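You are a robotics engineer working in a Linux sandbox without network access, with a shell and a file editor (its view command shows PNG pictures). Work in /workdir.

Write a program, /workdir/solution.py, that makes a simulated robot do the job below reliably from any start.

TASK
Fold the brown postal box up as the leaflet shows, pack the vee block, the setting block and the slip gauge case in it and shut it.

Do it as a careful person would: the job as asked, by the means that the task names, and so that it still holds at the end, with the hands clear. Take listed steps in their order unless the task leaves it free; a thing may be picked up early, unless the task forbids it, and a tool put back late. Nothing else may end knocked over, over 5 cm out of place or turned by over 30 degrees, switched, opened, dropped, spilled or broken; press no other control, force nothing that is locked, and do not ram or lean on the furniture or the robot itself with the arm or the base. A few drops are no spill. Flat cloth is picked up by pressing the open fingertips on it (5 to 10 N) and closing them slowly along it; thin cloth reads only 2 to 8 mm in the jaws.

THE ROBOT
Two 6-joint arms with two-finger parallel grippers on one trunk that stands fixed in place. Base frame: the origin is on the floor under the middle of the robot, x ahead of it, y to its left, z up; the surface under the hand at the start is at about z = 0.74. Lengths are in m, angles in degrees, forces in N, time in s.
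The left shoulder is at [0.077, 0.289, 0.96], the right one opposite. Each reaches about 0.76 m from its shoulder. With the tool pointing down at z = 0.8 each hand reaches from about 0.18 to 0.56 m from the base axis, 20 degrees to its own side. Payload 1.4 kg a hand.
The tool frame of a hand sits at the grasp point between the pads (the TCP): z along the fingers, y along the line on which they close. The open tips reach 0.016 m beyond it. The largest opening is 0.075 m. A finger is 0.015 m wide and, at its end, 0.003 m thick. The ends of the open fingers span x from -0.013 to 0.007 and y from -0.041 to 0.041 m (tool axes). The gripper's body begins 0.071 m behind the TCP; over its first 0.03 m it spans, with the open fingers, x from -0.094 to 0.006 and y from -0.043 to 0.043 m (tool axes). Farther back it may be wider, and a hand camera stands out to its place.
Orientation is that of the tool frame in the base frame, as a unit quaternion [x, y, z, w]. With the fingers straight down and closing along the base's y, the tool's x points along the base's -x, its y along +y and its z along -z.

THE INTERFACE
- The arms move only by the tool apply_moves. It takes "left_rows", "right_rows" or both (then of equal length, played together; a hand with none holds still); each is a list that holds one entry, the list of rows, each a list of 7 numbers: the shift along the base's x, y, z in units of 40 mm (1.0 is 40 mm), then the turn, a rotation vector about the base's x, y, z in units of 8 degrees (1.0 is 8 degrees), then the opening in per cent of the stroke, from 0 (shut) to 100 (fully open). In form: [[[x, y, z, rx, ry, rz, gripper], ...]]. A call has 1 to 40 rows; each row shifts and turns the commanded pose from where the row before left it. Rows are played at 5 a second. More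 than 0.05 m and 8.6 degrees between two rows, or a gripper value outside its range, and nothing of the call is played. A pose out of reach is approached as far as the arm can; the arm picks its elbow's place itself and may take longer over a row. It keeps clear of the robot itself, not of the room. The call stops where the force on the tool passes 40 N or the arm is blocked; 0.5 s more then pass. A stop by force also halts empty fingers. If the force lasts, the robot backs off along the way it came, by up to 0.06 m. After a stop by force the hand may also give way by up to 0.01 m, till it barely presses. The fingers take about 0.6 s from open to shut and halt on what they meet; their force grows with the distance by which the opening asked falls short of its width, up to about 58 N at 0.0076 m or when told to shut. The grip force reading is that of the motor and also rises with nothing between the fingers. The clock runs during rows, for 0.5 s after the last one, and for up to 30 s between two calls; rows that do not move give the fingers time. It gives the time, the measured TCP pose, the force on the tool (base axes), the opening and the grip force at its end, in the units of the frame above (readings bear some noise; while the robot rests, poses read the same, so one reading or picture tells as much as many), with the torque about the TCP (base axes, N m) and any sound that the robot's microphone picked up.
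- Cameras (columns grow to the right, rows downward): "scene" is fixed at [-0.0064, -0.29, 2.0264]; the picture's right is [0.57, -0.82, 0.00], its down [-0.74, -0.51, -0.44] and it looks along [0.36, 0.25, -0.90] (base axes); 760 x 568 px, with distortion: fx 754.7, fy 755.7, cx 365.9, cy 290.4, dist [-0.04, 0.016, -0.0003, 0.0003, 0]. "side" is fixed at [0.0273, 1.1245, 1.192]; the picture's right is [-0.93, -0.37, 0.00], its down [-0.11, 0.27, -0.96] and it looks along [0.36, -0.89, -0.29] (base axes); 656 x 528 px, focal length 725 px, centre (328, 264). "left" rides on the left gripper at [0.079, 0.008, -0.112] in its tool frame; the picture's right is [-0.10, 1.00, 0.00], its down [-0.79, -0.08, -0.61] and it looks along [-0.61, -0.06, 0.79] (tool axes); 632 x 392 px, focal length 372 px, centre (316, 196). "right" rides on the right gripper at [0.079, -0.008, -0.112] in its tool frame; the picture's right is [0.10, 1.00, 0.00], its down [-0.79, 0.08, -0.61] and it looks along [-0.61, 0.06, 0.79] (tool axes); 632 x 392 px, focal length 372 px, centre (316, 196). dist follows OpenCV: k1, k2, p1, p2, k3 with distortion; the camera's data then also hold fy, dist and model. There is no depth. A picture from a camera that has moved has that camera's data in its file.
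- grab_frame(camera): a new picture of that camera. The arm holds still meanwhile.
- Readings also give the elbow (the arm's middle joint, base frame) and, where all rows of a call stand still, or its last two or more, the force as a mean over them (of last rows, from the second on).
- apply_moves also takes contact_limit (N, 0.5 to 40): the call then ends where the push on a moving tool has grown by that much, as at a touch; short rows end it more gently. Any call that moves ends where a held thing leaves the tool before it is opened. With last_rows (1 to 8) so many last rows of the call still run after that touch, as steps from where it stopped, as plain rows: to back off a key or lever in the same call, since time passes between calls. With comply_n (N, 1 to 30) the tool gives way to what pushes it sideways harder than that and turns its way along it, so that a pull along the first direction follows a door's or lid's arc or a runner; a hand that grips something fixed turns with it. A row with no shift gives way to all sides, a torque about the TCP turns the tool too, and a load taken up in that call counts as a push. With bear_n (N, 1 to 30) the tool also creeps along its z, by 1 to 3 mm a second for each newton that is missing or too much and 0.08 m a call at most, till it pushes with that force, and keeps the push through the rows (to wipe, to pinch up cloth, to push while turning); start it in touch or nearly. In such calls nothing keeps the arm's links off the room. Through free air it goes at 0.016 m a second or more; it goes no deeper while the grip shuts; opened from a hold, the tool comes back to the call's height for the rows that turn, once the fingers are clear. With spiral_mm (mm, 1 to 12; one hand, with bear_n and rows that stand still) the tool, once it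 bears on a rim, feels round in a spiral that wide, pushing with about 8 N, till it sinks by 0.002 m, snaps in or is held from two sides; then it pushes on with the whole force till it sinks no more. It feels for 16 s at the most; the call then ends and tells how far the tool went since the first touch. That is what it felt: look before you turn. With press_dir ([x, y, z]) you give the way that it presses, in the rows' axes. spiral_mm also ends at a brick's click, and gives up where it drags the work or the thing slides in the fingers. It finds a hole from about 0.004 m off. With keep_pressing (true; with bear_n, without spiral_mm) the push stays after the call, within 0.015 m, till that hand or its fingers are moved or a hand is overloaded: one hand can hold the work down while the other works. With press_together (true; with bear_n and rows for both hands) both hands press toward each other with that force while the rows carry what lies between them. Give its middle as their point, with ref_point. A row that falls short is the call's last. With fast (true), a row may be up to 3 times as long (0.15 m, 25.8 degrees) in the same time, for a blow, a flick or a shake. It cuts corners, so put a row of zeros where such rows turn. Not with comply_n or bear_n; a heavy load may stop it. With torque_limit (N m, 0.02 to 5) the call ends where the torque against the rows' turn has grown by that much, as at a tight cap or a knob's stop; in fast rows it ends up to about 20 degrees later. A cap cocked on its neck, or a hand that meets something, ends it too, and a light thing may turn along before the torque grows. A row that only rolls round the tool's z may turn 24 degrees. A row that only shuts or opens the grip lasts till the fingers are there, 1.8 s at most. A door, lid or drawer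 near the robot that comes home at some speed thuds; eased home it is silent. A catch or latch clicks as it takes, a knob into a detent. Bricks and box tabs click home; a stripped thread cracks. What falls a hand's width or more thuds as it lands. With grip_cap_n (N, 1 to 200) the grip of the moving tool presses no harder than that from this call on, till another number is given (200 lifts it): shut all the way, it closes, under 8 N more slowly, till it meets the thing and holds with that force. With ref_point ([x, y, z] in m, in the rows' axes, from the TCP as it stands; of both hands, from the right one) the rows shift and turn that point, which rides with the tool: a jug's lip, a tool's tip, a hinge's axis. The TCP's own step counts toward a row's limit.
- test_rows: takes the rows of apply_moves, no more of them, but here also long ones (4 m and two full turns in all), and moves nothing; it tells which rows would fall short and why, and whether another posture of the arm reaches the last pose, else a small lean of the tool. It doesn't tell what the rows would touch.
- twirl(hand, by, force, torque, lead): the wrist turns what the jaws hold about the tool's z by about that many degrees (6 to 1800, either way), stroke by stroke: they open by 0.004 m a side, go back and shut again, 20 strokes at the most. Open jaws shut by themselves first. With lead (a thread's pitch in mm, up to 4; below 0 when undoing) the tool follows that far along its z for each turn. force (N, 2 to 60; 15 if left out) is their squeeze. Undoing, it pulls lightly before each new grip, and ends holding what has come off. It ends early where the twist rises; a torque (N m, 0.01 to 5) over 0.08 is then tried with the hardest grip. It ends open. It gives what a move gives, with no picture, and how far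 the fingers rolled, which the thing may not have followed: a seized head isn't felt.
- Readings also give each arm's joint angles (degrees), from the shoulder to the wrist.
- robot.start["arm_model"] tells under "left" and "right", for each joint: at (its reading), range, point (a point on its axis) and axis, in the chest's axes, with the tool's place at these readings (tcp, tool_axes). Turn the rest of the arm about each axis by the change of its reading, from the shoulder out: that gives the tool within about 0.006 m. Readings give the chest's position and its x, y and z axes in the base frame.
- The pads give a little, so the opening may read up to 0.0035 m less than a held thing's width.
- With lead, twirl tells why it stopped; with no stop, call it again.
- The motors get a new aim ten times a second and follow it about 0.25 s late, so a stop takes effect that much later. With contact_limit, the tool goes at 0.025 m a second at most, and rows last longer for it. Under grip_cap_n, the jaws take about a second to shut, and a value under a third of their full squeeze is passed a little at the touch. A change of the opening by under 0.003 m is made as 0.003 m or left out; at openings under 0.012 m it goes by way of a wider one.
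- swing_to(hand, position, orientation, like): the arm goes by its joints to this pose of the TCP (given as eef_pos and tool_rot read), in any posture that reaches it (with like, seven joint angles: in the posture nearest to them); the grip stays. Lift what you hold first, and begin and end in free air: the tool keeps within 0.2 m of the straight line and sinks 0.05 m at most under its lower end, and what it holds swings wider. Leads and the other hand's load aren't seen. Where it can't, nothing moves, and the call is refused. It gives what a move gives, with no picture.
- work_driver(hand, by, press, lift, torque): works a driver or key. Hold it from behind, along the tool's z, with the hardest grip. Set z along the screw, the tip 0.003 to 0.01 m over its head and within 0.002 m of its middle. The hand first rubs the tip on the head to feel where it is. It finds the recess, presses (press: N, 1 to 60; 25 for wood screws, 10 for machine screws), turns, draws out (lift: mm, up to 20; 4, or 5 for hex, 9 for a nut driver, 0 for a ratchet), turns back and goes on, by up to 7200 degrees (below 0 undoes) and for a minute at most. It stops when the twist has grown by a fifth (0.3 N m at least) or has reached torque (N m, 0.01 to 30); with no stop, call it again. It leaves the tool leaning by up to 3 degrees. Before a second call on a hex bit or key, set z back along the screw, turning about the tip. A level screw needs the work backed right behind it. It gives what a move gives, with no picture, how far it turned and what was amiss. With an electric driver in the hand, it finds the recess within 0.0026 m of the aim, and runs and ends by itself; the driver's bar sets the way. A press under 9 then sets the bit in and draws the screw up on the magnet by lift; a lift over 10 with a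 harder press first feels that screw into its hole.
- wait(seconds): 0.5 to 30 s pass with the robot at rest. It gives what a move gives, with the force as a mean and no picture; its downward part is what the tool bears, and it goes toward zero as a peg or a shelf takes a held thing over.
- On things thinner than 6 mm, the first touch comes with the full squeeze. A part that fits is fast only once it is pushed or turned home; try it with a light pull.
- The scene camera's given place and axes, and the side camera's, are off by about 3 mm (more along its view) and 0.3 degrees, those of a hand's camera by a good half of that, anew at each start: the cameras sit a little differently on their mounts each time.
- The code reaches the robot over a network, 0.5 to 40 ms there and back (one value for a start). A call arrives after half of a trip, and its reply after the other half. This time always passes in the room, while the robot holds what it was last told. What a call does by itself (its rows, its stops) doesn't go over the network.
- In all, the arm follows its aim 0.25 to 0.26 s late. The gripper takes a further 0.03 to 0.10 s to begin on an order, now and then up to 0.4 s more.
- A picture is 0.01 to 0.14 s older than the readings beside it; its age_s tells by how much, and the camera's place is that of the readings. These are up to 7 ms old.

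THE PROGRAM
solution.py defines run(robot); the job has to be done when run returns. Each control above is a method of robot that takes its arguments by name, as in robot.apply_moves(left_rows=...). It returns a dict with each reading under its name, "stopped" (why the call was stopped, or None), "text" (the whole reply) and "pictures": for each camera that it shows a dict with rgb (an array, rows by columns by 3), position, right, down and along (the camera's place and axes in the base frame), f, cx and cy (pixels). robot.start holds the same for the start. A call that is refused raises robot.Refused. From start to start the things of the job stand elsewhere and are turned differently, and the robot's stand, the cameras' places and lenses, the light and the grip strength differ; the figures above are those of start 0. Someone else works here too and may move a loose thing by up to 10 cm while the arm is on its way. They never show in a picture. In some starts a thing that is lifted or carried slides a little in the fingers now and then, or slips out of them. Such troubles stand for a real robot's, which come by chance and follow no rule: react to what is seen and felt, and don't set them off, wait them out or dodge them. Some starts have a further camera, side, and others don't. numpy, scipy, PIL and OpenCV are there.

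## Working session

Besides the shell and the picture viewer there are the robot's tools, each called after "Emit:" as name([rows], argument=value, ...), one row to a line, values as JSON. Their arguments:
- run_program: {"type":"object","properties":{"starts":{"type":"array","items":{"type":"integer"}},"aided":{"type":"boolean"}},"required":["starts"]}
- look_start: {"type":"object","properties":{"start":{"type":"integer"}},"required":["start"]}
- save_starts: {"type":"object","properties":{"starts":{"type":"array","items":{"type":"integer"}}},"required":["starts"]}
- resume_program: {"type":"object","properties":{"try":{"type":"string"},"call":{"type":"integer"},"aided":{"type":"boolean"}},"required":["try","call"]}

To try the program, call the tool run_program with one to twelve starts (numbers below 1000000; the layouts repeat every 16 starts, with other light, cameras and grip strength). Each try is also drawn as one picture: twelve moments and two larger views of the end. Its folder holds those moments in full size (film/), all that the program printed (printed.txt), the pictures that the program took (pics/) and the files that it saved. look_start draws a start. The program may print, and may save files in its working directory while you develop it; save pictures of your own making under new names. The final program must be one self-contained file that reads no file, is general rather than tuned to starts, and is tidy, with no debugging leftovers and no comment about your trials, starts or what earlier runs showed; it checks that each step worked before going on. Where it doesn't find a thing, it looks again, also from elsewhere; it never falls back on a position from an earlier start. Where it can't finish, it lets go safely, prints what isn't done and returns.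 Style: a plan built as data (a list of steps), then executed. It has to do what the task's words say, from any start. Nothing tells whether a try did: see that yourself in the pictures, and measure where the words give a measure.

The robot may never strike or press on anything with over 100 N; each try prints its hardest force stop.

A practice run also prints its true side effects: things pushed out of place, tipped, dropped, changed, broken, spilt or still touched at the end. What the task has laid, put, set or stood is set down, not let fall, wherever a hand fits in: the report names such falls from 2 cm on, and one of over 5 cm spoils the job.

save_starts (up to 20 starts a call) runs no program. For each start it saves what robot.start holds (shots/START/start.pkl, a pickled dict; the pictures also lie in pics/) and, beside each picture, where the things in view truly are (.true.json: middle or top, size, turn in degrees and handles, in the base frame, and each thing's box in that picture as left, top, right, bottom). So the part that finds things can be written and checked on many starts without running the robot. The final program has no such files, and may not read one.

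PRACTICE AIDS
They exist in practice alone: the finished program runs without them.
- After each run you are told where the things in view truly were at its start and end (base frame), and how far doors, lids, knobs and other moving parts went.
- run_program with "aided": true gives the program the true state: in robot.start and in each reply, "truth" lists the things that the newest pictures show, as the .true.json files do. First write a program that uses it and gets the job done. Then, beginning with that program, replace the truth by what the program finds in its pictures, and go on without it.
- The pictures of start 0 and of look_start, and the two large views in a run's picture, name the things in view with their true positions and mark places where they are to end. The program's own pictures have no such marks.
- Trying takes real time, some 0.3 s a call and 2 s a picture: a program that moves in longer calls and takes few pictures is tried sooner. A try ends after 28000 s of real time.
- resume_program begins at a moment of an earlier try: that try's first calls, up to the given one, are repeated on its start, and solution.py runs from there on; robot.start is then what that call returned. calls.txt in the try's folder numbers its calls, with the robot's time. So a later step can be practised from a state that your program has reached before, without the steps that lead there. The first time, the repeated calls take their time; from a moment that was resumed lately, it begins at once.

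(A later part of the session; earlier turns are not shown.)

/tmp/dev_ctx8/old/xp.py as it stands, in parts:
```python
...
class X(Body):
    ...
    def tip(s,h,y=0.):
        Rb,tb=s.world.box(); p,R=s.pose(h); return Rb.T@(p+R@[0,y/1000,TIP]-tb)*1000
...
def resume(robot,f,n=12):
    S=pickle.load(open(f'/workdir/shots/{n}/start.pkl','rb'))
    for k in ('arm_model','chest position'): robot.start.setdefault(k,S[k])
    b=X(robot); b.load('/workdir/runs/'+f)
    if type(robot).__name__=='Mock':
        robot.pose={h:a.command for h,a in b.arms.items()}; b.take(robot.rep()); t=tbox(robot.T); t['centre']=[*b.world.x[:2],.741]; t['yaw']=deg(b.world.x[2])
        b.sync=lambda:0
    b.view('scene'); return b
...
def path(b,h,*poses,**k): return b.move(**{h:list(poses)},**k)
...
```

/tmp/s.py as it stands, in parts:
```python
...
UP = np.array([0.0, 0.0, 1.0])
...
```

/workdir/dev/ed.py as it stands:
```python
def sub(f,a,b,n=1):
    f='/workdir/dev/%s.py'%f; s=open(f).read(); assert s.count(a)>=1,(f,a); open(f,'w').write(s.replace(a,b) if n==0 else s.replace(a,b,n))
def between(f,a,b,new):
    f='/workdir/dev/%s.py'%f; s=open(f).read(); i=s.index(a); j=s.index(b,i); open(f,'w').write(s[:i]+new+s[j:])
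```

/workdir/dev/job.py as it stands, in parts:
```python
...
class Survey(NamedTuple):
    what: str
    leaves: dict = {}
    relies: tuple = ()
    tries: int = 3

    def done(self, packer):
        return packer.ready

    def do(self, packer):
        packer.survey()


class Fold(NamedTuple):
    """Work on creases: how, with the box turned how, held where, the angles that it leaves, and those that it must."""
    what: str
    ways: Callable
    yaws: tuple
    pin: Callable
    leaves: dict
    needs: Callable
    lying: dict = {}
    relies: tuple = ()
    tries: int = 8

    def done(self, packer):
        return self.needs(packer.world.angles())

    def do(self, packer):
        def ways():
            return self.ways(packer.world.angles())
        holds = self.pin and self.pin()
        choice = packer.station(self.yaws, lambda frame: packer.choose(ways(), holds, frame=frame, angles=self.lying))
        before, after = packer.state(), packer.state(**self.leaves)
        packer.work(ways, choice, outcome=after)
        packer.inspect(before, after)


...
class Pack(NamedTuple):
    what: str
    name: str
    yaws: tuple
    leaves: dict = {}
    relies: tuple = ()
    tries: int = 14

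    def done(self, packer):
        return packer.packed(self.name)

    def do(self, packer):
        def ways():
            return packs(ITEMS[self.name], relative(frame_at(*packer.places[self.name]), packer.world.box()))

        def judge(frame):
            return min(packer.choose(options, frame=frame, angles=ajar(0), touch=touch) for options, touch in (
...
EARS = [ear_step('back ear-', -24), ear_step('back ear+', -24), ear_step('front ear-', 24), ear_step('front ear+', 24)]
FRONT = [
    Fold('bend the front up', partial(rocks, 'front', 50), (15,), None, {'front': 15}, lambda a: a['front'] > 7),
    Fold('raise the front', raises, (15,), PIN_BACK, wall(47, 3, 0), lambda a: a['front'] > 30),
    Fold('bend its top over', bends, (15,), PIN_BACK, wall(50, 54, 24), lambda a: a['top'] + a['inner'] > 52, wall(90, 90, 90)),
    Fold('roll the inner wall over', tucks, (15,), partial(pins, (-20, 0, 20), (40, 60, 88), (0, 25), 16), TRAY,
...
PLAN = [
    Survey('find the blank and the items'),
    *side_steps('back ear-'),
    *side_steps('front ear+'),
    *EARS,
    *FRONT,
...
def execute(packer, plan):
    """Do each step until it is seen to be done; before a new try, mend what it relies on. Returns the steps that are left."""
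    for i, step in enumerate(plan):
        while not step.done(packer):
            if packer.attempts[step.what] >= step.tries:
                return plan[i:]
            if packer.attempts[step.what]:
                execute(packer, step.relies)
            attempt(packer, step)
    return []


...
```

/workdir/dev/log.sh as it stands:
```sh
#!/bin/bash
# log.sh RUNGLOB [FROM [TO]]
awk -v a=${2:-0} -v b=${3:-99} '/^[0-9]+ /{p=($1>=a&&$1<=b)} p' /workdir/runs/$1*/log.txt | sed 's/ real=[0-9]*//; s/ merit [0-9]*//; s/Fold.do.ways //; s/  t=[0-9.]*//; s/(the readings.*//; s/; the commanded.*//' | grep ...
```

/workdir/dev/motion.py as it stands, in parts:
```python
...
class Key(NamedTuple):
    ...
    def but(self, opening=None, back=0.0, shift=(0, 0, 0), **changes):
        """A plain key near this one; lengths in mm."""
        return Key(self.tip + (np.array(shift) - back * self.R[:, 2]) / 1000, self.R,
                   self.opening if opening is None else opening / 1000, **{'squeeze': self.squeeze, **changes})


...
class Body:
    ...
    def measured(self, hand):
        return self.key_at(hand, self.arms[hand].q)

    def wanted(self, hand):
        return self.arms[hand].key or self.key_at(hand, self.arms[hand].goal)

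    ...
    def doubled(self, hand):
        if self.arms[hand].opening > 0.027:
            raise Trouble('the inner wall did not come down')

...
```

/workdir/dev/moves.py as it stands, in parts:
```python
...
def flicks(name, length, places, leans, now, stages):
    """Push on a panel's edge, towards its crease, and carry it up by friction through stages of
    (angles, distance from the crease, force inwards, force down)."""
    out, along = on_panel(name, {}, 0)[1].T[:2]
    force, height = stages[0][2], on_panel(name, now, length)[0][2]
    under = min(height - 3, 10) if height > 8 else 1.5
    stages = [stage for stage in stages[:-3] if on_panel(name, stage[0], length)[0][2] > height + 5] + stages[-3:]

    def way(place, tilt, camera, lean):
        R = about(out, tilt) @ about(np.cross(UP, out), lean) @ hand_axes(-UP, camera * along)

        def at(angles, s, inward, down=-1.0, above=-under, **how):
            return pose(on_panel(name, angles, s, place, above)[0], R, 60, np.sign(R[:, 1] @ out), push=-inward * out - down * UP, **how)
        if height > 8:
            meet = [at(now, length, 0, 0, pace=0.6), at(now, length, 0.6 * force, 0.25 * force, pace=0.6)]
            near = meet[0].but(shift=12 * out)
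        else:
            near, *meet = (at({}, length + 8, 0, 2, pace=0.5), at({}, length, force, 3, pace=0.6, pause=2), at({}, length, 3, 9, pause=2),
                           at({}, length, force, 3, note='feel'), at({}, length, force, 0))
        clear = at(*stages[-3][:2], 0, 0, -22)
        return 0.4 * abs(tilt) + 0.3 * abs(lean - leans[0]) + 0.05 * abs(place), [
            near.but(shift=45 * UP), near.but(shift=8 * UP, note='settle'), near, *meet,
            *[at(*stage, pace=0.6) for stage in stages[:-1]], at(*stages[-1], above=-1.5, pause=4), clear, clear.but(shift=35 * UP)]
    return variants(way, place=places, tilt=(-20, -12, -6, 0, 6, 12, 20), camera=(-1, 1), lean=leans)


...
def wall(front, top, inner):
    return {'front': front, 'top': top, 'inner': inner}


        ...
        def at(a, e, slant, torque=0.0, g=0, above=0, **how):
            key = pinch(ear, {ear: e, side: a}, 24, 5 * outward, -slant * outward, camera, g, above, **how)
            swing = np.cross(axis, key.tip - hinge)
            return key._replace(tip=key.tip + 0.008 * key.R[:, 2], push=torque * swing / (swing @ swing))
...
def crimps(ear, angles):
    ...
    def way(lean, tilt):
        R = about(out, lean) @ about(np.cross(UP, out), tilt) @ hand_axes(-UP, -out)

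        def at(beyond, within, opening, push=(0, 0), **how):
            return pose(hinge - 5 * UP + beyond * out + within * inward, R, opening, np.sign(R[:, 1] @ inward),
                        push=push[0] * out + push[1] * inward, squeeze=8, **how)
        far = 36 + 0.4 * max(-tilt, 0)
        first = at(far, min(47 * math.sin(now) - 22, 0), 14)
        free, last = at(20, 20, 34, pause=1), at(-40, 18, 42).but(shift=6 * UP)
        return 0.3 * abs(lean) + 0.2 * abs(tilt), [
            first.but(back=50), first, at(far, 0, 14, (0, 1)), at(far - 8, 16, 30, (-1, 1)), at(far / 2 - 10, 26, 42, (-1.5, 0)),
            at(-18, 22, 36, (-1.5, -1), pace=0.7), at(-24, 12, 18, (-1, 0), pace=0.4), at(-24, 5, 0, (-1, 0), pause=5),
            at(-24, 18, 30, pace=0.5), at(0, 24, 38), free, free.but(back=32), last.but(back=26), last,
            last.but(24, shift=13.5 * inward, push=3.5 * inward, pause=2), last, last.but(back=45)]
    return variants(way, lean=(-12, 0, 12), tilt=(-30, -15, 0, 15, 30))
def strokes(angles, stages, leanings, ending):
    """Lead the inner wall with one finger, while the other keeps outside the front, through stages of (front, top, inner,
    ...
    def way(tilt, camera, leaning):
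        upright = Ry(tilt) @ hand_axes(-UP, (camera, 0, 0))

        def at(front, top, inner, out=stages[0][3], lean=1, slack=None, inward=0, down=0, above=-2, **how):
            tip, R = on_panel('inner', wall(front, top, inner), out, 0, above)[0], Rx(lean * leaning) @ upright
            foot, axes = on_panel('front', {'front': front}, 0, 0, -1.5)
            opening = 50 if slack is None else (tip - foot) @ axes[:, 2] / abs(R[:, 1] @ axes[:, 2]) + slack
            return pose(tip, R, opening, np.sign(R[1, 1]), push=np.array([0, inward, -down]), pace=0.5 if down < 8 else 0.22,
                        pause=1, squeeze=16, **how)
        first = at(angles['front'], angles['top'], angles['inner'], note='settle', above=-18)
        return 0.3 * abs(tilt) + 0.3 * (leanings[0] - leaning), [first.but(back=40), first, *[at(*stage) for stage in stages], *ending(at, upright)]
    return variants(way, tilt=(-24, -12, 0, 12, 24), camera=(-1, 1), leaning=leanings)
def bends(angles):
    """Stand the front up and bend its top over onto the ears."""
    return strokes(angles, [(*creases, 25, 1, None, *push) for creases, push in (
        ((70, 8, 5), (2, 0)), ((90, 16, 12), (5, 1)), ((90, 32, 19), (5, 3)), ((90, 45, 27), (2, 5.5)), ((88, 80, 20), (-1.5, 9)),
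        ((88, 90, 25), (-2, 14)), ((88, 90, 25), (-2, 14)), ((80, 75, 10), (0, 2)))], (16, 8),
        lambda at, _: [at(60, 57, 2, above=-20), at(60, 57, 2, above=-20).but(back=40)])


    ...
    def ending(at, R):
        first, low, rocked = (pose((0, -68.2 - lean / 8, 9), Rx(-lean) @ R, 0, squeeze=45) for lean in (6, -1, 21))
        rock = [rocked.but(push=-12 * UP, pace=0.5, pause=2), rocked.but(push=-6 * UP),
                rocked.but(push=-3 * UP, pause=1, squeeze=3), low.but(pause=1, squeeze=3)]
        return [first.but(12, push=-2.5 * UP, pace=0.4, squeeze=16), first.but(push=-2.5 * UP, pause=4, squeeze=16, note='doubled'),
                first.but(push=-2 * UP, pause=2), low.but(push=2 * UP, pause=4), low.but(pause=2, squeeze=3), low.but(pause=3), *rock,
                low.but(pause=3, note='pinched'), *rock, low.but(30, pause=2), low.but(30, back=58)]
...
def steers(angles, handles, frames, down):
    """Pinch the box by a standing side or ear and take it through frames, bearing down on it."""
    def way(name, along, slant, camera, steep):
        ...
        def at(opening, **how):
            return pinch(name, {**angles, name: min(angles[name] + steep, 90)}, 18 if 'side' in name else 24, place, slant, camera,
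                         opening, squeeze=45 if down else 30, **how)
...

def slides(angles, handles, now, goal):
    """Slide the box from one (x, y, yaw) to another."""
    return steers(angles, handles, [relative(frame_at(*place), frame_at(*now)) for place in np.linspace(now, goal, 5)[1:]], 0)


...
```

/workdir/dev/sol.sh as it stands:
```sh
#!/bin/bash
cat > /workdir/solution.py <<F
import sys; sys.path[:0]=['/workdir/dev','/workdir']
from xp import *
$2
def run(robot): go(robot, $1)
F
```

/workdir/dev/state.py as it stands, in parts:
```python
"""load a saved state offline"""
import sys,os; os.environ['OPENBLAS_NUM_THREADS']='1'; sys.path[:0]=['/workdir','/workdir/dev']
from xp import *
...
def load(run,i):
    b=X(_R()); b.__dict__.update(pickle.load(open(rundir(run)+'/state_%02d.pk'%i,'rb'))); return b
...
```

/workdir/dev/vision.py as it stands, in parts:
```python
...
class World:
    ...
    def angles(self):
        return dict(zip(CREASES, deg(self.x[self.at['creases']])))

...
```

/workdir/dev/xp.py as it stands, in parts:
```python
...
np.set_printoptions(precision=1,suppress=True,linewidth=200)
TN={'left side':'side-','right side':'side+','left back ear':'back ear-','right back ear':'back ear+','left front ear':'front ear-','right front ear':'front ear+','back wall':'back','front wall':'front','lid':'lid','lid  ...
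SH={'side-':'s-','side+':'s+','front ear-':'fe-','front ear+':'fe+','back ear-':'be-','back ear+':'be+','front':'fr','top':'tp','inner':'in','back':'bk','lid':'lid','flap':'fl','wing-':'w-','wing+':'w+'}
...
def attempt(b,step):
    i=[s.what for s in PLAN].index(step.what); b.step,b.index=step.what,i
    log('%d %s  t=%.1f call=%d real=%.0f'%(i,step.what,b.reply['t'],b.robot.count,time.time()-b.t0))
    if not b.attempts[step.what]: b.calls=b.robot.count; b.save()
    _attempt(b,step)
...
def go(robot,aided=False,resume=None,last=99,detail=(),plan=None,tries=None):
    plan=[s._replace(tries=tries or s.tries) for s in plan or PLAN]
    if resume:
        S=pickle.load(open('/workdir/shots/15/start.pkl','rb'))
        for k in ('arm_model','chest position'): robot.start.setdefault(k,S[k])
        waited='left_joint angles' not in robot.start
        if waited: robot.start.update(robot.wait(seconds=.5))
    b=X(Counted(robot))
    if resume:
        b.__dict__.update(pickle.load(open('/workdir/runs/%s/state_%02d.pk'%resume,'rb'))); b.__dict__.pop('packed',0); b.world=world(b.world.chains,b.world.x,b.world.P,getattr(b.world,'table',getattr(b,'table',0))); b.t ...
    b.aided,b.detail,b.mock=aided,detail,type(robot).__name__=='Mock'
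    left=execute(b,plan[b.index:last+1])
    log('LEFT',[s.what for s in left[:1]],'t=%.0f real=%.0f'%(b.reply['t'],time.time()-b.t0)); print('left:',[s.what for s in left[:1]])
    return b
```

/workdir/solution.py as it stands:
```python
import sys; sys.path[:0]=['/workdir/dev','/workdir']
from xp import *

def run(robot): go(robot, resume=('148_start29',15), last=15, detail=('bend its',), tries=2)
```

```bash
cd /workdir && cat dev/state.py | head -50; cat > dev/sides2.py <<'E'
import sys,glob,pickle,os; sys.path[:0]=['/workdir/dev']
from xp import *
for d in sorted(glob.glob('runs/*_start*')):
    n=int(os.path.basename(d)[:3])
    if n not in eval(sys.argv[1]): continue
    out=[]
    for f in sorted(glob.glob(d+'/i*.pk')):
        I=pickle.load(open(f,'rb')); k=[s.what for s in PLAN].index(I['step']) if I['step'] in [s.what for s in PLAN] else -1
        if 8<=k<=16:
            a=dict(zip(CREASES,deg(I['true'][3:]))); e=dict(zip(CREASES,deg(I['est'][3:])))
            out.append('%d:%.0f/%.0f'%(k,a['side-'],a['side+'])+('(e%.0f/%.0f fe %.0f/%.0f)'%(e['side-'],e['side+'],a['front ear-'],a['front ear+']) if k==14 else '')+(' t%.0f'%a['top'] if k==15 else ''))
    if out: print(os.path.basename(d),' '.join(out[:16]))
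E
python3 dev/sides2.py "(110,129,134,143,148)" | cut -c1-220
```

```text
"""load a saved state offline"""
import sys,os; os.environ['OPENBLAS_NUM_THREADS']='1'; sys.path[:0]=['/workdir','/workdir/dev']
from xp import *
import util,glob
class _R:
    Refused=Exception
    def __init__(s): s.start=util.start(15)
def load(run,i):
    b=X(_R()); b.__dict__.update(pickle.load(open(rundir(run)+'/state_%02d.pk'%i,'rb'))); return b
from mont import mont
def rundir(run):
    if isinstance(run,tuple): return '/workdir/runs/%03d_start%d'%run
    return run if isinstance(run,str) else glob.glob('/workdir/runs/%03d_*'%run)[0]
_CH={}
def chains(run):
    if run not in _CH: _CH[run]=pickle.load(open(sorted(glob.glob(rundir(run)+'/i*.pk'))[0],'rb'))
    return _CH[run]['chains']
def ld(run,n):
    """view, world, record"""
    d=pickle.load(open(rundir(run)+'/v%03d.pk'%n,'rb')); p=dict(d['pic']); p['rgb']=cv2.imdecode(p['rgb'],1)
    v=View(d['name'],p,d['q'],d['cast']); v.clear=np.unpackbits(d['clear'])[:v.clear.size].reshape(v.clear.shape).astype(np.float32); v.n=n
    W=world(chains(run),d['x'],d['P'],_CH[run]['table']); W.aim(v); return v,W,d
def bgr(v,g=.7): return np.ascontiguousarray((255*(v.rgb[...,::-1]/255.)**g).astype(np.uint8))
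def insp(run,n): return pickle.load(open(rundir(run)+'/i%03d.pk'%n,'rb'))
def insps(run): return [int(f[-6:-3]) for f in sorted(glob.glob(rundir(run)+'/i*.pk'))]
def crop(v,W,x,size=(420,300),im=None):
    p=v.project(np.vstack(slabs(x[:3],dict(zip(CREASES,deg(x[3:]))))))
    c=(p.min(0)+p.max(0))/2; s=max((p.max(0)-p.min(0))/size)*1.1
    M=np.array([[1/s,0,size[0]/2-c[0]/s],[0,1/s,size[1]/2-c[1]/s]])
    return cv2.warpAffine(bgr(v) if im is None else im,M,size,flags=cv2.INTER_CUBIC)
def tray(v,x,im=None,size=(630,400),names=('base','side+','side-','front')):
    S=slabs(x[:3],dict(zip(CREASES,deg(x[3:]))))
    p=v.project(np.vstack([S[NAMES.index(n)] for n in names]))
    c=(p.min(0)+p.max(0))/2; s=max((p.max(0)-p.min(0))/size)*1.25
    M=np.array([[1/s,0,size[0]/2-c[0]/s],[0,1/s,size[1]/2-c[1]/s]])
    return cv2.warpAffine(bgr(v) if im is None else im,M,size,flags=cv2.INTER_CUBIC),M

def allowed(W,I):
    def f(place):
        if I['leaflet']:
            R,t,bounds=I['leaflet']
            if block_gaps(bounds,(np.r_[place,TABLE_Z]+np.linspace(0,.25,11)[:,None]*UP-t)@R).min()<.025: return False
        return inside(W.table,place)>0
    return f
def found(v,W,I,known={}):
    c=v.clear.copy(); F=find_items(v,allowed(W,I),lambda p:CARD*(inside(HULLS[0],relative(frame_at(*p,0),W.box())[1][:2])>0),known); v.clear=c
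    return {k:(fit_item(v,ITEMS[k],p[:2],p[3])[0],p) for k,p in F.items()}
110_start11 8:89/90 9:89/90 9:90/90 10:90/90 11:89/90 11:90/90 12:89/90 12:89/91 13:89/89 14:87/88(e90/89 fe 84/85) 15:90/90 t53 16:90/90
110_start15 8:86/90 9:87/90 10:87/90 10:87/90 11:87/90 11:87/90 12:87/90 13:87/89 14:84/88(e84/89 fe 82/85) 15:87/90 t49 16:88/90
110_start2 8:90/89 9:89/89 9:89/89 9:91/89 10:91/89 11:90/89 11:91/89 12:91/89 13:90/88 14:87/88(e88/88 fe 83/85) 15:91/89 t53 16:91/89 16:91/89 16:91/89 16:90/89 11:91/88
110_start8 8:89/88 9:89/88 9:90/88 10:90/88 11:89/88 11:90/88 12:90/88 13:88/88 14:86/87(e87/88 fe 82/85) 15:90/88 t51 16:90/89
110_start9 8:87/90 9:87/90 9:87/90 10:87/90 11:87/90 11:87/90 12:87/90 13:87/90 13:87/88 14:85/87(e85/88 fe 82/84) 15:87/90 t53 16:88/90
129_start0 8:89/86 9:89/86 9:89/86 9:89/86 10:89/86 11:90/86 11:90/86 12:90/86 13:89/86 14:86/85(e86/86 fe 82/85) 15:90/86 t54 16:90/86 11:90/86 16:90/88
129_start12 8:94/90 9:90/90 9:93/90 10:93/90 11:90/90 11:92/90 12:92/90 13:89/90 13:90/90 14:89/88(e88/88 fe 85/84) 15:90/90 t55 16:92/92
129_start13 8:89/88 9:90/88 9:90/88 10:90/89 11:89/89 11:90/89 11:80/88 12:80/89 13:85/87 14:85/86(e85/87 fe 86/84) 15:90/89 t54 16:90/90
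129_start14 8:88/90 9:88/89 9:88/89 10:88/90 11:88/90 11:88/90 12:88/90 13:88/88 14:86/87(e87/87 fe 83/84) 15:88/90 t53 16:90/90
129_start3 8:88/91 9:89/91 9:89/90 10:89/91 11:89/91 11:89/91 11:89/91 12:89/91 12:89/91 13:89/89 14:88/88(e89/88 fe 86/84) 15:89/90 t55 16:90/91
129_start7 8:86/88 9:87/88 9:87/88 10:87/88 11:87/88 11:87/88 11:87/88 12:87/88 13:87/87 14:87/86(e87/87 fe 88/84) 15:87/88 t54 16:88/89
134_start18 8:89/85 8:89/94 9:89/90 9:88/90 9:90/90 10:90/93 11:89/93 11:90/93 11:84/93 12:84/92 13:89/90 14:88/89(e87/90 fe 85/85) 15:90/90 t54 16:90/91
134_start20 8:88/88 9:89/88 9:89/88 10:89/88 11:89/88 11:76/88 12:76/89 13:80/88 14:80/87(e78/87 fe 84/85) 15:89/89 t53 16:90/90
134_start21 8:89/87 9:89/87 9:90/87 10:89/87 10:89/87 10:89/78 10:89/87 11:89/87 11:90/87 12:90/88 13:89/87 14:86/86(e89/85 fe 82/84) 15:90/87 t54 16:90/89
134_start22 8:88/82 9:88/82 9:88/82 10:88/82 11:88/82 11:84/82 12:84/82 13:88/82 14:86/81(e85/82 fe 83/83) 15:78/77 t31 15:78/77 t31 15:78/77 t31 15:78/77 t31 15:78/77 t31 15:78/77 t31 15:78/77 t31
134_start26 8:87/89 9:87/89 9:87/89 10:87/90 11:87/89 11:87/89 12:84/89 12:84/90 13:87/90 13:87/88 14:87/87(e87/85 fe 84/84) 14:86/86(e86/84 fe 84/84) 14:85/85(e86/84 fe 84/84) 15:87/90 t54 16:89/90
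134_start28 8:86/89 9:86/89 9:86/89 10:86/89 11:86/89 11:86/89 12:86/89 13:86/89 14:84/89(e85/89 fe 82/87) 15:86/89 t54 16:89/90
143_start17 8:88/91 9:88/91 9:88/91 9:88/91 10:88/91 11:88/91 11:88/91 12:88/91 13:88/88 14:85/87(e84/88 fe 82/84) 15:88/91 t54 16:90/91
143_start19 8:90/91 9:90/91 9:90/91 10:90/91 11:90/91 11:91/91 12:90/91 12:90/91 13:89/90 14:86/88(e88/89 fe 83/85) 15:90/90 t55 16:90/89 16:92/91
143_start22 8:89/86 9:89/86 9:90/86 10:90/86 11:90/86 11:90/86 12:90/86 13:90/86 14:87/84(e87/85 fe 83/84) 15:90/86 t54 16:90/89
143_start23 8:90/90 9:90/89 9:91/89 10:91/90 11:90/90 11:91/90 12:91/90 13:90/88 14:87/87(e90/88 fe 83/84) 15:90/90 t55 16:92/91
143_start24 8:89/87 9:89/87 9:90/87 10:89/87 11:90/87 11:90/87 12:90/88 13:88/87 14:85/86(e87/87 fe 81/84) 15:90/88 t50 16:90/89
143_start26 8:87/87 8:87/95 9:87/95 9:88/95 10:88/93 11:88/93 11:77/93 12:81/93 12:81/92 13:84/91 14:83/89(e83/87 fe 83/86) 15:88/90 t55 16:90/92
148_start22 8:87/91 9:87/91 9:87/91 10:87/91 11:87/91 11:87/91 12:87/91 13:87/89 14:85/87(e84/88 fe 82/84) 15:87/90 t54 16:89/91
148_start25 8:91/92 9:90/92 9:92/92 10:92/92 11:90/92 11:92/92 12:92/92 13:90/92 13:90/89 14:86/87(e87/88 fe 82/83) 15:91/91 t48 16:91/89 16:91/92
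148_start26 8:91/91 9:89/91 9:92/91 10:92/92 11:90/91 11:87/91 11:87/91 12:87/92 13:90/89 14:88/88(e89/88 fe 84/85) 15:90/90 t55 16:92/92
148_start27 8:93/93 9:90/93 9:93/93 10:93/93 10:93/93 11:90/93 11:82/93 11:84/93 12:84/92 13:88/90 14:88/89(e86/90 fe 85/85) 15:90/90 t54 16:91/92
148_start29 8:89/89 9:89/89 9:89/89 10:89/89 11:89/89 11:89/89 11:78/89 12:78/89 12:78/89 13:81/88 14:81/86(e81/87 fe 87/84) 15:84/84 t35 15:84/84 t35 15:84/84 t35 15:84/84 t35 15:84/84 t35
148_start30 8:90/93 9:90/93 9:91/92 10:91/93 11:89/93 11:91/93 12:91/92 13:88/91 14:86/90(e87/90 fe 82/86) 15:90/90 t54 16:91/91
148_start31 8:91/94 9:92/94 10:90/93 10:90/93 11:89/93 11:92/93 12:92/92 13:89/92 14:88/92(e90/93 fe 84/88) 15:91/92 t55 16:92/92
148_start32 8:93/90 9:89/89 9:89/89 9:93/89 10:93/90 11:89/90 11:92/90 12:92/90 13:89/89 14:87/88(e88/89 fe 83/85) 15:92/90 t52 16:92/90
```

```bash
cd /workdir && python3 - <<'E'
import sys; sys.path[:0]=['dev']
from ed import *
sub('job',"a['top'] + a['inner'] > 52","a['top'] + a['inner'] > 33")
E
dev/sol.sh "resume=('148_start29',15), last=17, detail=('roll the inner',), tries=2"
```

```text
(no output)
```

Emit:
resume_program(try="148_start29", call=264, aided=true)

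```text
start 29: the program ran to its end; ended at 805 s after 100 calls; force stops 0; side effects: none; picture: runs/152_start29/film.png
truly, at the start (base frame, m): brown postal box middle [0.387, 0.067, 0.741], turned -58.0 degrees; vee block middle [0.435, -0.087, 0.752], turned -70.0 degrees; brown postal box inside top [0.389, 0.067, 0.743], turned -58.0 degrees; setting block middle [0.521, -0.191, 0.75], turned 27.0 degrees; slip gauge case middle [0.309, -0.175, 0.751], turned -102.0 degrees; brown postal box right front ear middle [0.363, -0.067, 0.741], turned to 0.0 degrees (shut 90.0, open 0.0); brown postal box left side middle [0.334, 0.152, 0.741], turned to 0.0 degrees (shut 90.0, open 0.0); brown postal box left front ear middle [0.257, 0.103, 0.741], turned to 0.0 degrees (shut 90.0, open 0.0); brown postal box right side middle [0.441, -0.019, 0.741], turned to 0.0 degrees (shut 90.0, open 0.0); brown postal box inner wall middle [0.273, -0.005, 0.741], turned to 0.0 degrees (shut 90.0, open 0.0); brown postal box front wall middle [0.31, 0.019, 0.741], turned to -0.0 degrees (shut 90.0, open 0.0); brown postal box wall top middle [0.291, 0.007, 0.741], turned to 0.0 degrees (shut 90.0, open 0.0); brown postal box left back ear middle [0.411, 0.199, 0.741], turned to 0.0 degrees (shut 90.0, open 0.0); brown postal box back wall middle [0.465, 0.114, 0.741], turned to -0.0 degrees (shut 90.0, open 0.0); brown postal box right back ear middle [0.517, 0.029, 0.741], turned to 0.0 degrees (shut 90.0, open 0.0); brown postal box left lid wing middle [0.491, 0.238, 0.741], turned to 0.0 degrees (shut 90.0, open 0.0)
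truly, at the end (base frame, m): brown postal box middle [0.406, 0.075, 0.741], turned 26.0 degrees; vee block middle [0.413, -0.217, 0.752], turned -77.0 degrees; brown postal box inside top [0.405, 0.077, 0.743], turned 26.0 degrees; setting block middle [0.521, -0.191, 0.75], turned 27.0 degrees; slip gauge case middle [0.309, -0.175, 0.751], turned -102.0 degrees; brown postal box lid flap middle [0.293, 0.306, 0.742], turned to 0.0 degrees (shut 90.0, open 0.0); brown postal box right lid wing middle [0.409, 0.276, 0.742], turned to 0.0 degrees (shut 90.0, open 0.0); brown postal box lid middle [0.328, 0.233, 0.742], turned to -0.0 degrees (shut 90.0, open 0.0); brown postal box left lid wing middle [0.246, 0.195, 0.742], turned to 0.0 degrees (shut 90.0, open 0.0); brown postal box right back ear middle [0.429, 0.165, 0.761], turned to 82.7 degrees (shut 90.0, open 0.0); brown postal box back wall middle [0.366, 0.156, 0.742], turned to 0.0 degrees (shut 90.0, open 0.0); brown postal box left back ear middle [0.321, 0.112, 0.761], turned to 84.9 degrees (shut 90.0, open 0.0); brown postal box left front ear middle [0.385, -0.013, 0.761], turned to 86.8 degrees (shut 90.0, open 0.0); brown postal box inner wall middle [0.452, -0.018, 0.782], turned to 13.0 degrees (shut 90.0, open 0.0); brown postal box wall top middle [0.453, -0.021, 0.76], turned to 64.5 degrees (shut 90.0, open 0.0); brown postal box right side middle [0.48, 0.111, 0.761], turned to 89.3 degrees (shut 90.0, open 0.0)
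truly, parts that move: brown postal box right front ear turns from 90 (shut) to 0 (open) degrees: 0 at the start, 0 to 121.5 on the way, 83.8 at the end; brown postal box left side turns from 90 (shut) to 0 (open) degrees: 0 at the start, 0 to 90.7 on the way, 89.4 at the end; brown postal box left front ear turns from 90 (shut) to 0 (open) degrees: 0 at the start, 0 to 117.9 on the way, 86.8 at the end; brown postal box right side turns from 90 (shut) to 0 (open) degrees: 0 at the start, 0 to 90.7 on the way, 89.3 at the end; brown postal box inner wall turns from 90 (shut) to 0 (open) degrees: 0 at the start, 0 to 30.4 on the way, 13 at the end; brown postal box front wall turns from 90 (shut) to 0 (open) degrees: -0 at the start, -0.1 to 92.8 on the way, 23.4 at the end; brown postal box wall top turns from 90 (shut) to 0 (open) degrees: 0 at the start, 0 to 116.1 on the way, 64.5 at the end; brown postal box left back ear turns from 90 (shut) to 0 (open) degrees: 0 at the start, 0 to 85 on the way, 84.9 at the end
left: ['roll the inner wall over']
```

```bash
cd /workdir && dev/log.sh 152_start29 | cut -c1-200 | head -70
```

```text
15 bend its top over call=264
  right room 14 (joints 33) #4 (404,69,24)
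    => i98 box(0,-1,0) s-=84 fr=52 tp=35 in=13 peak 21
16 roll the inner wall over call=281
  right room 16 (box 22) #6 (405,68,24)
   (0,60,7) l d(-5,3,-3) F(1,0,1) g0/37 a(1,1,0) box(-2,0,0) s-=84 s+=84 fe-=87 fe+=84 be-=85 be+=83 fr=52 tp=35 in=13
   (0,60,3) l d(-6,5,-4) F(0,-1,-16) g0/36 a(1,1,-0) R(0,1,21) box(-2,0,0) 
    sight v101 corr (0,3,-2)
   (-8,-149,86) r d(-1,2,-3) F(0,-1,1) g50/0 a(0,0,-0) box(-1,3,-0) 
   (0,-126,54) r d(-1,1,-2) F(0,-1,1) g50/0 a(0,0,-0) box(-1,3,-0) 
   (0,-75,26) r d(2,-8,1) F(0,2,-7) g51/1 a(0,0,-1) box(-1,3,-0) fe-=94 fe+=94 fr=91 tp=50
   (0,-69,31) r d(2,-6,2) F(0,3,-7) g36/0 a(1,0,-1) box(-1,3,-0) fe-=98 fe+=98 tp=54
   (0,-65,30) r d(2,-8,7) F(1,5,-9) g30/0 a(0,0,-1) box(-1,3,-0) fe-=108 fe+=110 tp=59
   (0,-61,29) r d(2,-9,10) F(1,4,-10) g26/0 a(0,0,-1) box(-1,3,-0) fe-=118 fe+=121 fr=93 tp=68
   (0,-61,25) r d(2,-9,15) F(1,2,-11) g26/0 a(-1,0,-1) box(-1,3,-0) tp=70
   (0,-62,19) r d(2,-10,21) F(2,1,-13) g26/0 a(-1,0,-0) box(-1,3,-0) 
   (0,-64,16) r d(3,-9,25) F(2,0,-14) g26/0 a(-1,0,-0) box(-1,3,-0) 
   (0,-69,9) r d(3,3,33) F(3,-1,-13) g12/0 a(1,-1,0) box(-1,3,-0) fe-=114 fe+=113
   (0,-69,9) r d(3,3,32) F(3,0,-13) g0/41 a(0,-1,0) box(-1,3,-0) fe-=100 fe+=98 fr=83 tp=79
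   (0,-69,9) r d(3,-1,33) F(2,1,-13) g0/41 a(-1,-1,0) box(-1,3,-0) fe-=88 fe+=87 fr=75
   (0,-68,9) r d(4,-27,24) F(1,4,-6) g0/42 a(-5,-1,-1) box(-1,3,-0) fe+=84 fr=40 tp=64
   (0,-68,9) r d(3,-32,16) F(1,5,-6) g0/42 a(-5,-1,-1) box(-1,3,-0) fr=28 tp=68
   (0,-68,9) r d(3,-32,16) F(1,5,-6) g0/42 a(-5,-1,-1) box(0,4,-0) 
   (0,-71,9) r d(2,-31,-2) F(-2,5,-10) g0/41 a(-5,0,-1) box(0,4,-0) fr=-0 tp=111 in=20
   (0,-71,9) r d(3,-31,0) F(-2,5,-4) g0/41 a(-5,0,-1) box(0,4,-0) 
   (0,-71,9) r d(3,-31,5) F(-1,5,-3) g0/41 a(-5,0,-1) box(0,4,-0) fr=7 tp=106 in=18
   (0,-68,9) r d(3,-36,5) F(0,6,-2) g0/42 a(-7,0,-1) box(0,4,-0) tp=88 in=14
   (0,-68,9) r d(3,-36,5) F(0,6,-2) g0/42 a(-6,0,-1) box(0,4,-0) 
roll the inner wall over: the fingers did not close on the card
   (3,-104,14) r d(0,-10,2) F(0,1,-1) g14/0 a(-2,0,-0) box(0,4,-0) fr=9
   (-3,-101,68) r d(1,-3,-2) F(0,1,0) g14/0 a(-1,0,-0) box(0,4,-0) fr=26 tp=60
   (-4,68,-1) l d(8,-9,8) F(-1,0,-2) g14/0 a(-2,-1,0) box(0,4,-0) 
   (-4,79,52) l d(1,-3,2) F(0,1,0) g14/0 a(-1,0,-0) box(0,4,-0) 
    => i102 box(1,4,-1) fr=26 tp=59 peak 23 | err fe--9 fe++12
11 turn the front ear- in call=317
  right room 6 (joints 6) #7 (404,69,24)
    => i106 box(6,3,2) s-=89 fr=16 tp=50 peak 17
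16 roll the inner wall over call=329
  right room 16 (box 22) #6 (408,74,26)
   (0,60,7) l d(-5,3,-3) F(1,0,1) g0/40 a(1,1,0) box(-1,1,-0) s-=89 fr=16 tp=50 in=11
   (0,60,3) l d(-5,6,-4) F(0,-1,-16) g0/39 a(2,1,0) R(0,0,21) box(-1,1,-0) 
   (-8,-178,58) r d(1,1,-2) F(0,0,1) g51/0 a(0,0,0) box(-2,1,-0) 
   (0,-155,27) r d(-2,1,-4) F(0,-1,1) g51/0 a(0,0,0) box(-2,1,-0) 
   (0,-75,26) r d(5,-13,1) F(0,3,-6) g51/0 a(-2,-1,-1) box(-2,1,-0) fe-=89 fe+=99 fr=87 tp=77
   (0,-69,31) r d(4,-9,2) F(-1,3,-6) g36/0 a(0,-1,-1) box(-2,1,-0) fe-=97 fr=91 tp=74
   (0,-65,30) r d(5,-11,6) F(0,5,-8) g30/0 a(-1,-1,-1) box(-2,1,-0) fe-=99
   (0,-61,29) r d(4,-12,10) F(1,5,-9) g26/0 a(-1,-1,-1) box(-1,2,-0) s+=86 tp=78
   (0,-61,25) r d(4,-12,15) F(1,3,-11) g26/0 a(-1,-1,-1) box(-1,2,-0) tp=81
   (0,-62,19) r d(4,-13,20) F(2,1,-12) g26/0 a(-1,-1,-1) box(-1,2,-0) s+=88
   (0,-64,16) r d(4,-11,24) F(2,0,-13) g26/0 a(-1,-1,-1) box(-1,2,-0) tp=84
   (0,-69,9) r d(5,0,30) F(2,0,-12) g14/0 a(0,-1,0) box(-1,2,-0) s+=91 fe-=94 fe+=94 tp=98 in=13
   (0,-69,9) r d(6,2,31) F(2,0,-12) g0/8 a(0,-2,0) box(-1,2,-0) fe-=89 fe+=89 fr=83 tp=95
   (0,-69,9) r d(6,2,31) F(2,0,-12) g0/8 a(0,-2,0) box(-1,2,-0) 
   (0,-68,9) r d(6,-8,32) F(2,2,-8) g0/8 a(-1,-2,-0) box(-1,2,-0) fr=68
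   (0,-68,9) r d(6,-9,30) F(2,2,-10) g0/9 a(-1,-2,-0) box(-1,2,-0) 
   (0,-68,9) r d(6,-9,30) F(2,2,-10) g0/8 a(-1,-2,-0) box(-1,2,-0) 
   (0,-71,9) r d(4,-33,-1) F(-2,5,-10) g0/8 a(-5,0,-1) box(-1,2,-0) fe-=87 fe+=84 fr=-0 tp=116
   (0,-71,9) r d(5,-34,1) F(-2,5,-5) g0/8 a(-5,0,-1) box(-1,2,-0) 
   (0,-71,9) r d(5,-33,6) F(-1,5,-3) g0/8 a(-5,0,-1) box(-1,2,-0) fr=7 tp=109
   (0,-68,9) r d(6,-38,6) F(-1,6,-2) g0/8 a(-7,-1,-2) box(-1,2,-0) tp=92
   (0,-68,9) r d(6,-38,6) F(-1,6,-2) g0/7 a(-7,-1,-2) box(-1,2,-0) 
roll the inner wall over: the fingers did not close on the card
   (6,-106,15) r d(0,-11,1) F(0,2,-0) g14/0 a(-2,0,-0) box(-1,2,-0) tp=90
   (-1,-103,69) r d(1,-3,-1) F(0,1,0) g14/0 a(-1,0,-0) box(-1,2,-0) fr=23 tp=65
   (-6,66,-1) l d(7,-8,7) F(0,0,-2) g14/0 a(-2,-1,0) box(-2,2,-0) 
   (-5,77,52) l d(2,-2,1) F(0,0,-0) g14/0 a(-1,0,0) box(-2,2,-0) 
    => i110 box(-1,1,-0) s+=89 fr=23 tp=64 peak 22 | err fe--11 fe++6
LEFT ['roll the inner wall over'] t=805
```

```bash
cd /workdir && grep -h -E "^ +\(-?[0-9]+,-6[0-9],1[4-8]\) [lr] d" runs/1[2-4]*/log.txt | cut -c1-150 | tail -20; cat dev/ed.py
```

```text
   (0,-61,17) r d(-4,-3,-6) F(0,-1,-3) g28 box(3,-6,0)  89.8 97.5 47.8 (-429,72)
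   (0,-64,16) r d(-4,0,-6) F(0,-1,-4) g26 box(3,-6,0)  89.8 97.8 51.9 (-454,56)
   (0,-64,16) r d(-5,-1,-9) F(0,0,0) g25 box(3,-6,0)  86.8 43.6 108.3 (-492,118)
   (0,-64,16) r d(-9,-1,-14) F(0,-2,-1) g25 box(4,-6,0)  87.6 85.8 70.0 (-492,59)
   (0,-64,16) r d(-6,2,-5) F(0,-2,-4) g24 box(-6,-2,-1)  88.1 97.9 53.4 (-465,58)
   (0,-64,16) r d(-6,1,-6) F(0,-2,-4) g25 box(-5,-4,-1)  88.4 97.8 53.6 (-465,56)
   (0,-64,16) r d(-6,1,-5) F(1,-2,-4) g25 box(-5,-3,-1)  88.1 97.8 53.7 (-466,57)
   (0,-64,16) r d(-6,1,-6) F(0,-2,-4) g26 box(-6,-3,-1)  88.1 97.8 53.2 (-463,59)
def sub(f,a,b,n=1):
    f='/workdir/dev/%s.py'%f; s=open(f).read(); assert s.count(a)>=1,(f,a); open(f,'w').write(s.replace(a,b) if n==0 else s.replace(a,b,n))
def between(f,a,b,new):
    f='/workdir/dev/%s.py'%f; s=open(f).read(); i=s.index(a); j=s.index(b,i); open(f,'w').write(s[:i]+new+s[j:])
```

```bash
cd /workdir && python3 - <<'E'
import sys; sys.path[:0]=['dev']
from ed import *
sub('job',"a['top'] + a['inner'] > 33, wall(90, 90, 90))","a['top'] + a['inner'] > 60,\n         wall(90, 90, 90), SQUARE)")
sub('job',"FRONT = [","""SQUARE = [Fold(f'square the {side} up', partial(squares, side), (15,), None, {side: 88}, lambda a, side=side: a[side] > 86, tries=3, vital=False)
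          for side in ('side-', 'side+')]
FRONT = [""")
sub('job',"""    tries: int = 3
""","""    tries: int = 3
    vital: bool = True
""")
sub('job',"""    tries: int = 8
""","""    tries: int = 8
    vital: bool = True
""")
sub('job',"""    tries: int = 14
""","""    tries: int = 14
    vital: bool = True
""")
between('job',"        while not step.done(packer):","    return []","""        while not step.done(packer) and packer.attempts[step.what] < step.tries:
            if packer.attempts[step.what]:
                execute(packer, step.relies)
            attempt(packer, step)
        if step.vital and not step.done(packer):
            return plan[i:]
""")
sub('motion',"if self.arms[hand].opening > 0.027:","if self.arms[hand].opening > 0.027 or self.measured(hand).tip[2] > self.wanted(hand).tip[2] + 0.018:")
sub('moves',"min(angles[name] + steep, 90)}","93 if angles[name] > 74 else angles[name] + steep}")
sub('moves','''def slides(''','''def squares(side, angles):
    return steers(angles, [side], [(np.eye(3), np.zeros(3))], 0)


def slides(''')
sub('moves',"at(-40, 18, 42).but(shift=6 * UP)","at(-30, -24, 0).but(shift=6 * UP)")
sub('moves',"last.but(24, shift=13.5 * inward, push=3.5 * inward, pause=2)","last.but(shift=17.5 * inward, push=3.5 * inward, pause=2)")
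sub('moves',"""[first.but(back=40), first, *[at(*stage) for stage in stages], *ending(at, upright)]""","""[
            first.but(back=40), first, at(*(now + stages[0][:3]) / 2), *[at(*stage) for stage in stages], *ending(at, upright)]""")
sub('moves',"first = at(angles['front'], angles['top'], angles['inner'], note='settle', above=-18)","first = at(*now, note='settle', above=-18)")
sub('moves','''force inwards, force down)."""
    def way(tilt, camera, leaning):''','''force inwards, force down)."""
    now = np.array([angles[name] for name in wall(0, 0, 0)])

    def way(tilt, camera, leaning):''')
sub('moves',"""    return strokes(angles, [(*creases, 25, 1, None, *push) for creases, push in (""","""    least = 0, angles['top'] + 3, angles['inner']
    return strokes(angles, [(*np.maximum(creases, least), 25, 1, None, *push) for creases, push in (""")
E
grep -n "free.but(back=32), last.but(back=26)" dev/moves.py; dev/sol.sh "resume=('148_start29',15), last=17, detail=('square',), tries=3"
```

```text
187:            at(-24, 18, 30, pace=0.5), at(0, 24, 38), free, free.but(back=32), last.but(back=26), last,
```

Emit:
resume_program(try="148_start29", call=264, aided=true)

```text
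start 29: the program crashed; ended at 647 s after 17 calls; force stops 0; side effects: none; picture: runs/153_start29/film.png
truly, at the start (base frame, m): brown postal box middle [0.387, 0.067, 0.741], turned -58.0 degrees; vee block middle [0.435, -0.087, 0.752], turned -70.0 degrees; brown postal box inside top [0.389, 0.067, 0.743], turned -58.0 degrees; setting block middle [0.521, -0.191, 0.75], turned 27.0 degrees; slip gauge case middle [0.309, -0.175, 0.751], turned -102.0 degrees; brown postal box right front ear middle [0.363, -0.067, 0.741], turned to 0.0 degrees (shut 90.0, open 0.0); brown postal box left side middle [0.334, 0.152, 0.741], turned to 0.0 degrees (shut 90.0, open 0.0); brown postal box left front ear middle [0.257, 0.103, 0.741], turned to 0.0 degrees (shut 90.0, open 0.0); brown postal box right side middle [0.441, -0.019, 0.741], turned to 0.0 degrees (shut 90.0, open 0.0); brown postal box inner wall middle [0.273, -0.005, 0.741], turned to 0.0 degrees (shut 90.0, open 0.0); brown postal box front wall middle [0.31, 0.019, 0.741], turned to -0.0 degrees (shut 90.0, open 0.0); brown postal box wall top middle [0.291, 0.007, 0.741], turned to 0.0 degrees (shut 90.0, open 0.0); brown postal box left back ear middle [0.411, 0.199, 0.741], turned to 0.0 degrees (shut 90.0, open 0.0); brown postal box back wall middle [0.465, 0.114, 0.741], turned to -0.0 degrees (shut 90.0, open 0.0); brown postal box right back ear middle [0.517, 0.029, 0.741], turned to 0.0 degrees (shut 90.0, open 0.0); brown postal box left lid wing middle [0.491, 0.238, 0.741], turned to 0.0 degrees (shut 90.0, open 0.0)
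truly, at the end (base frame, m): brown postal box middle [0.403, 0.069, 0.742], turned 24.0 degrees; vee block middle [0.413, -0.217, 0.752], turned -77.0 degrees; brown postal box inside top [0.402, 0.07, 0.743], turned 24.0 degrees; setting block middle [0.521, -0.191, 0.75], turned 27.0 degrees; slip gauge case middle [0.309, -0.175, 0.751], turned -102.0 degrees; brown postal box lid flap middle [0.298, 0.303, 0.741], turned to 0.0 degrees (shut 90.0, open 0.0); brown postal box right lid wing middle [0.413, 0.269, 0.742], turned to 0.0 degrees (shut 90.0, open 0.0); brown postal box lid middle [0.331, 0.23, 0.742], turned to -0.0 degrees (shut 90.0, open 0.0); brown postal box left lid wing middle [0.247, 0.195, 0.742], turned to 0.0 degrees (shut 90.0, open 0.0); brown postal box right back ear middle [0.429, 0.158, 0.761], turned to 82.8 degrees (shut 90.0, open 0.0); brown postal box back wall middle [0.366, 0.152, 0.742], turned to 0.0 degrees (shut 90.0, open 0.0); brown postal box left back ear middle [0.319, 0.108, 0.761], turned to 85.0 degrees (shut 90.0, open 0.0); brown postal box left front ear middle [0.377, -0.019, 0.762], turned to 87.4 degrees (shut 90.0, open 0.0); brown postal box inner wall middle [0.441, -0.016, 0.797], turned to 1.5 degrees (shut 90.0, open 0.0); brown postal box wall top middle [0.442, -0.018, 0.775], turned to 41.8 degrees (shut 90.0, open 0.0); brown postal box front wall middle [0.437, -0.007, 0.757], turned to 52.2 degrees (shut 90.0, open 0.0)
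truly, parts that move: brown postal box right front ear turns from 90 (shut) to 0 (open) degrees: 0 at the start, 0 to 113.9 on the way, 84.4 at the end; brown postal box left side turns from 90 (shut) to 0 (open) degrees: 0 at the start, 0 to 86.9 on the way, 86.9 at the end; brown postal box left front ear turns from 90 (shut) to 0 (open) degrees: 0 at the start, 0 to 110.5 on the way, 87.4 at the end; brown postal box right side turns from 90 (shut) to 0 (open) degrees: 0 at the start, 0 to 86.9 on the way, 86.9 at the end; brown postal box inner wall turns from 90 (shut) to 0 (open) degrees: 0 at the start, 0 to 14.9 on the way, 1.5 at the end; brown postal box front wall turns from 90 (shut) to 0 (open) degrees: -0 at the start, -0 to 91.9 on the way, 52.2 at the end; brown postal box wall top turns from 90 (shut) to 0 (open) degrees: 0 at the start, 0 to 73 on the way, 41.8 at the end; brown postal box left back ear turns from 90 (shut) to 0 (open) degrees: 0 at the start, 0 to 85 on the way, 85 at the end
Traceback (most recent call last):
  File "solution.py", line 4, in run
    def run(robot): go(robot, resume=('148_start29',15), last=17, detail=('square',), tries=3)
                    ~~^^^^^^^^^^^^^^^^^^^^^^^^^^^^^^^^^^^^^^^^^^^^^^^^^^^^^^^^^^^^^^^^^^^^^^^^
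  File "/workdir/dev/xp.py", line 119, in go
    left=execute(b,plan[b.index:last+1])
  File "/workdir/dev/job.py", line 509, in execute
    execute(packer, step.relies)
    ~~~~~~~^^^^^^^^^^^^^^^^^^^^^
  File "/workdir/dev/job.py", line 510, in execute
    attempt(packer, step)
    ~~~~~~~^^^^^^^^^^^^^^
  File "/workdir/dev/xp.py", line 98, in attempt
    i=[s.what for s in PLAN].index(step.what); b.step,b.index=step.what,i
ValueError: 'square the side- up' is not in list
```

```bash
cd /workdir && dev/log.sh 153_start29 | cut -c1-200 | head -70; tail -3 runs/153_start29/printed.txt
```

```text
15 bend its top over call=264
  right room 14 (joints 33) #4 (404,69,24)
    => i98 box(0,-1,0) s-=87 fr=52 tp=42 peak 21 | err tp-15 in+15
  File "/workdir/dev/xp.py", line 98, in attempt
    i=[s.what for s in PLAN].index(step.what); b.step,b.index=step.what,i
ValueError: 'square the side- up' is not in list
```

```bash
cd /workdir && python3 - <<'E'
import sys; sys.path[:0]=['dev']
from ed import *
sub('xp',"i=[s.what for s in PLAN].index(step.what); b.step,b.index=step.what,i","W=[s.what for s in PLAN]; i=W.index(step.what) if step.what in W else b.index; b.step,b.index=step.what,i")
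sub('xp',"if not b.attempts[step.what]:","if not b.attempts[step.what] and step.what in W:")
sub('xp',"-(resume[0][:3]=='076'); b.step=''","; b.index=[s.what for s in PLAN].index(b.step); b.step=''")
E
dev/sol.sh "resume=('148_start29',15), last=17, detail=('square','bend its'), tries=3"
```

```text
(no output)
```

Emit:
resume_program(try="148_start29", call=264, aided=true)

```text
start 29: the program ran to its end; ended at 760 s after 96 calls; force stops 0; side effects: none; picture: runs/154_start29/film.png
truly, at the start (base frame, m): brown postal box middle [0.387, 0.067, 0.741], turned -58.0 degrees; vee block middle [0.435, -0.087, 0.752], turned -70.0 degrees; brown postal box inside top [0.389, 0.067, 0.743], turned -58.0 degrees; setting block middle [0.521, -0.191, 0.75], turned 27.0 degrees; slip gauge case middle [0.309, -0.175, 0.751], turned -102.0 degrees; brown postal box right front ear middle [0.363, -0.067, 0.741], turned to 0.0 degrees (shut 90.0, open 0.0); brown postal box left side middle [0.334, 0.152, 0.741], turned to 0.0 degrees (shut 90.0, open 0.0); brown postal box left front ear middle [0.257, 0.103, 0.741], turned to 0.0 degrees (shut 90.0, open 0.0); brown postal box right side middle [0.441, -0.019, 0.741], turned to 0.0 degrees (shut 90.0, open 0.0); brown postal box inner wall middle [0.273, -0.005, 0.741], turned to 0.0 degrees (shut 90.0, open 0.0); brown postal box front wall middle [0.31, 0.019, 0.741], turned to -0.0 degrees (shut 90.0, open 0.0); brown postal box wall top middle [0.291, 0.007, 0.741], turned to 0.0 degrees (shut 90.0, open 0.0); brown postal box left back ear middle [0.411, 0.199, 0.741], turned to 0.0 degrees (shut 90.0, open 0.0); brown postal box back wall middle [0.465, 0.114, 0.741], turned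 to -0.0 degrees (shut 90.0, open 0.0); brown postal box right back ear middle [0.517, 0.029, 0.741], turned to 0.0 degrees (shut 90.0, open 0.0); brown postal box left lid wing middle [0.491, 0.238, 0.741], turned to 0.0 degrees (shut 90.0, open 0.0)
truly, at the end (base frame, m): brown postal box middle [0.404, 0.07, 0.742], turned 25.0 degrees; vee block middle [0.413, -0.217, 0.752], turned -77.0 degrees; brown postal box inside top [0.403, 0.071, 0.743], turned 25.0 degrees; setting block middle [0.521, -0.191, 0.75], turned 27.0 degrees; slip gauge case middle [0.309, -0.175, 0.751], turned -102.0 degrees; brown postal box lid flap middle [0.296, 0.303, 0.741], turned to 0.0 degrees (shut 90.0, open 0.0); brown postal box right lid wing middle [0.412, 0.27, 0.742], turned to 0.0 degrees (shut 90.0, open 0.0); brown postal box lid middle [0.33, 0.23, 0.742], turned to 0.0 degrees (shut 90.0, open 0.0); brown postal box left lid wing middle [0.246, 0.194, 0.742], turned to 0.0 degrees (shut 90.0, open 0.0); brown postal box right back ear middle [0.43, 0.16, 0.762], turned to 82.8 degrees (shut 90.0, open 0.0); brown postal box back wall middle [0.366, 0.152, 0.742], turned to -0.0 degrees (shut 90.0, open 0.0); brown postal box left back ear middle [0.32, 0.108, 0.761], turned to 85.0 degrees (shut 90.0, open 0.0); brown postal box left front ear middle [0.38, -0.018, 0.761], turned to 87.4 degrees (shut 90.0, open 0.0); brown postal box inner wall middle [0.446, -0.021, 0.793], turned to 6.1 degrees (shut 90.0, open 0.0); brown postal box wall top middle [0.445, -0.021, 0.771], turned to 40.8 degrees (shut 90.0, open 0.0); brown postal box front wall middle [0.44, -0.008, 0.755], turned to 43.6 degrees (shut 90.0, open 0.0)
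truly, parts that move: brown postal box right front ear turns from 90 (shut) to 0 (open) degrees: 0 at the start, 0 to 134.9 on the way, 83.9 at the end; brown postal box left side turns from 90 (shut) to 0 (open) degrees: 0 at the start, 0 to 92.4 on the way, 89.2 at the end; brown postal box left front ear turns from 90 (shut) to 0 (open) degrees: 0 at the start, 0 to 110.9 on the way, 87.4 at the end; brown postal box right side turns from 90 (shut) to 0 (open) degrees: 0 at the start, 0 to 86.4 on the way, 85.1 at the end; brown postal box inner wall turns from 90 (shut) to 0 (open) degrees: 0 at the start, 0 to 18.3 on the way, 6.1 at the end; brown postal box front wall turns from 90 (shut) to 0 (open) degrees: -0 at the start, -0 to 93.2 on the way, 43.6 at the end; brown postal box wall top turns from 90 (shut) to 0 (open) degrees: 0 at the start, 0 to 73.7 on the way, 40.8 at the end; brown postal box left back ear turns from 90 (shut) to 0 (open) degrees: 0 at the start, 0 to 85 on the way, 85 at the end
left: ['bend its top over']
```

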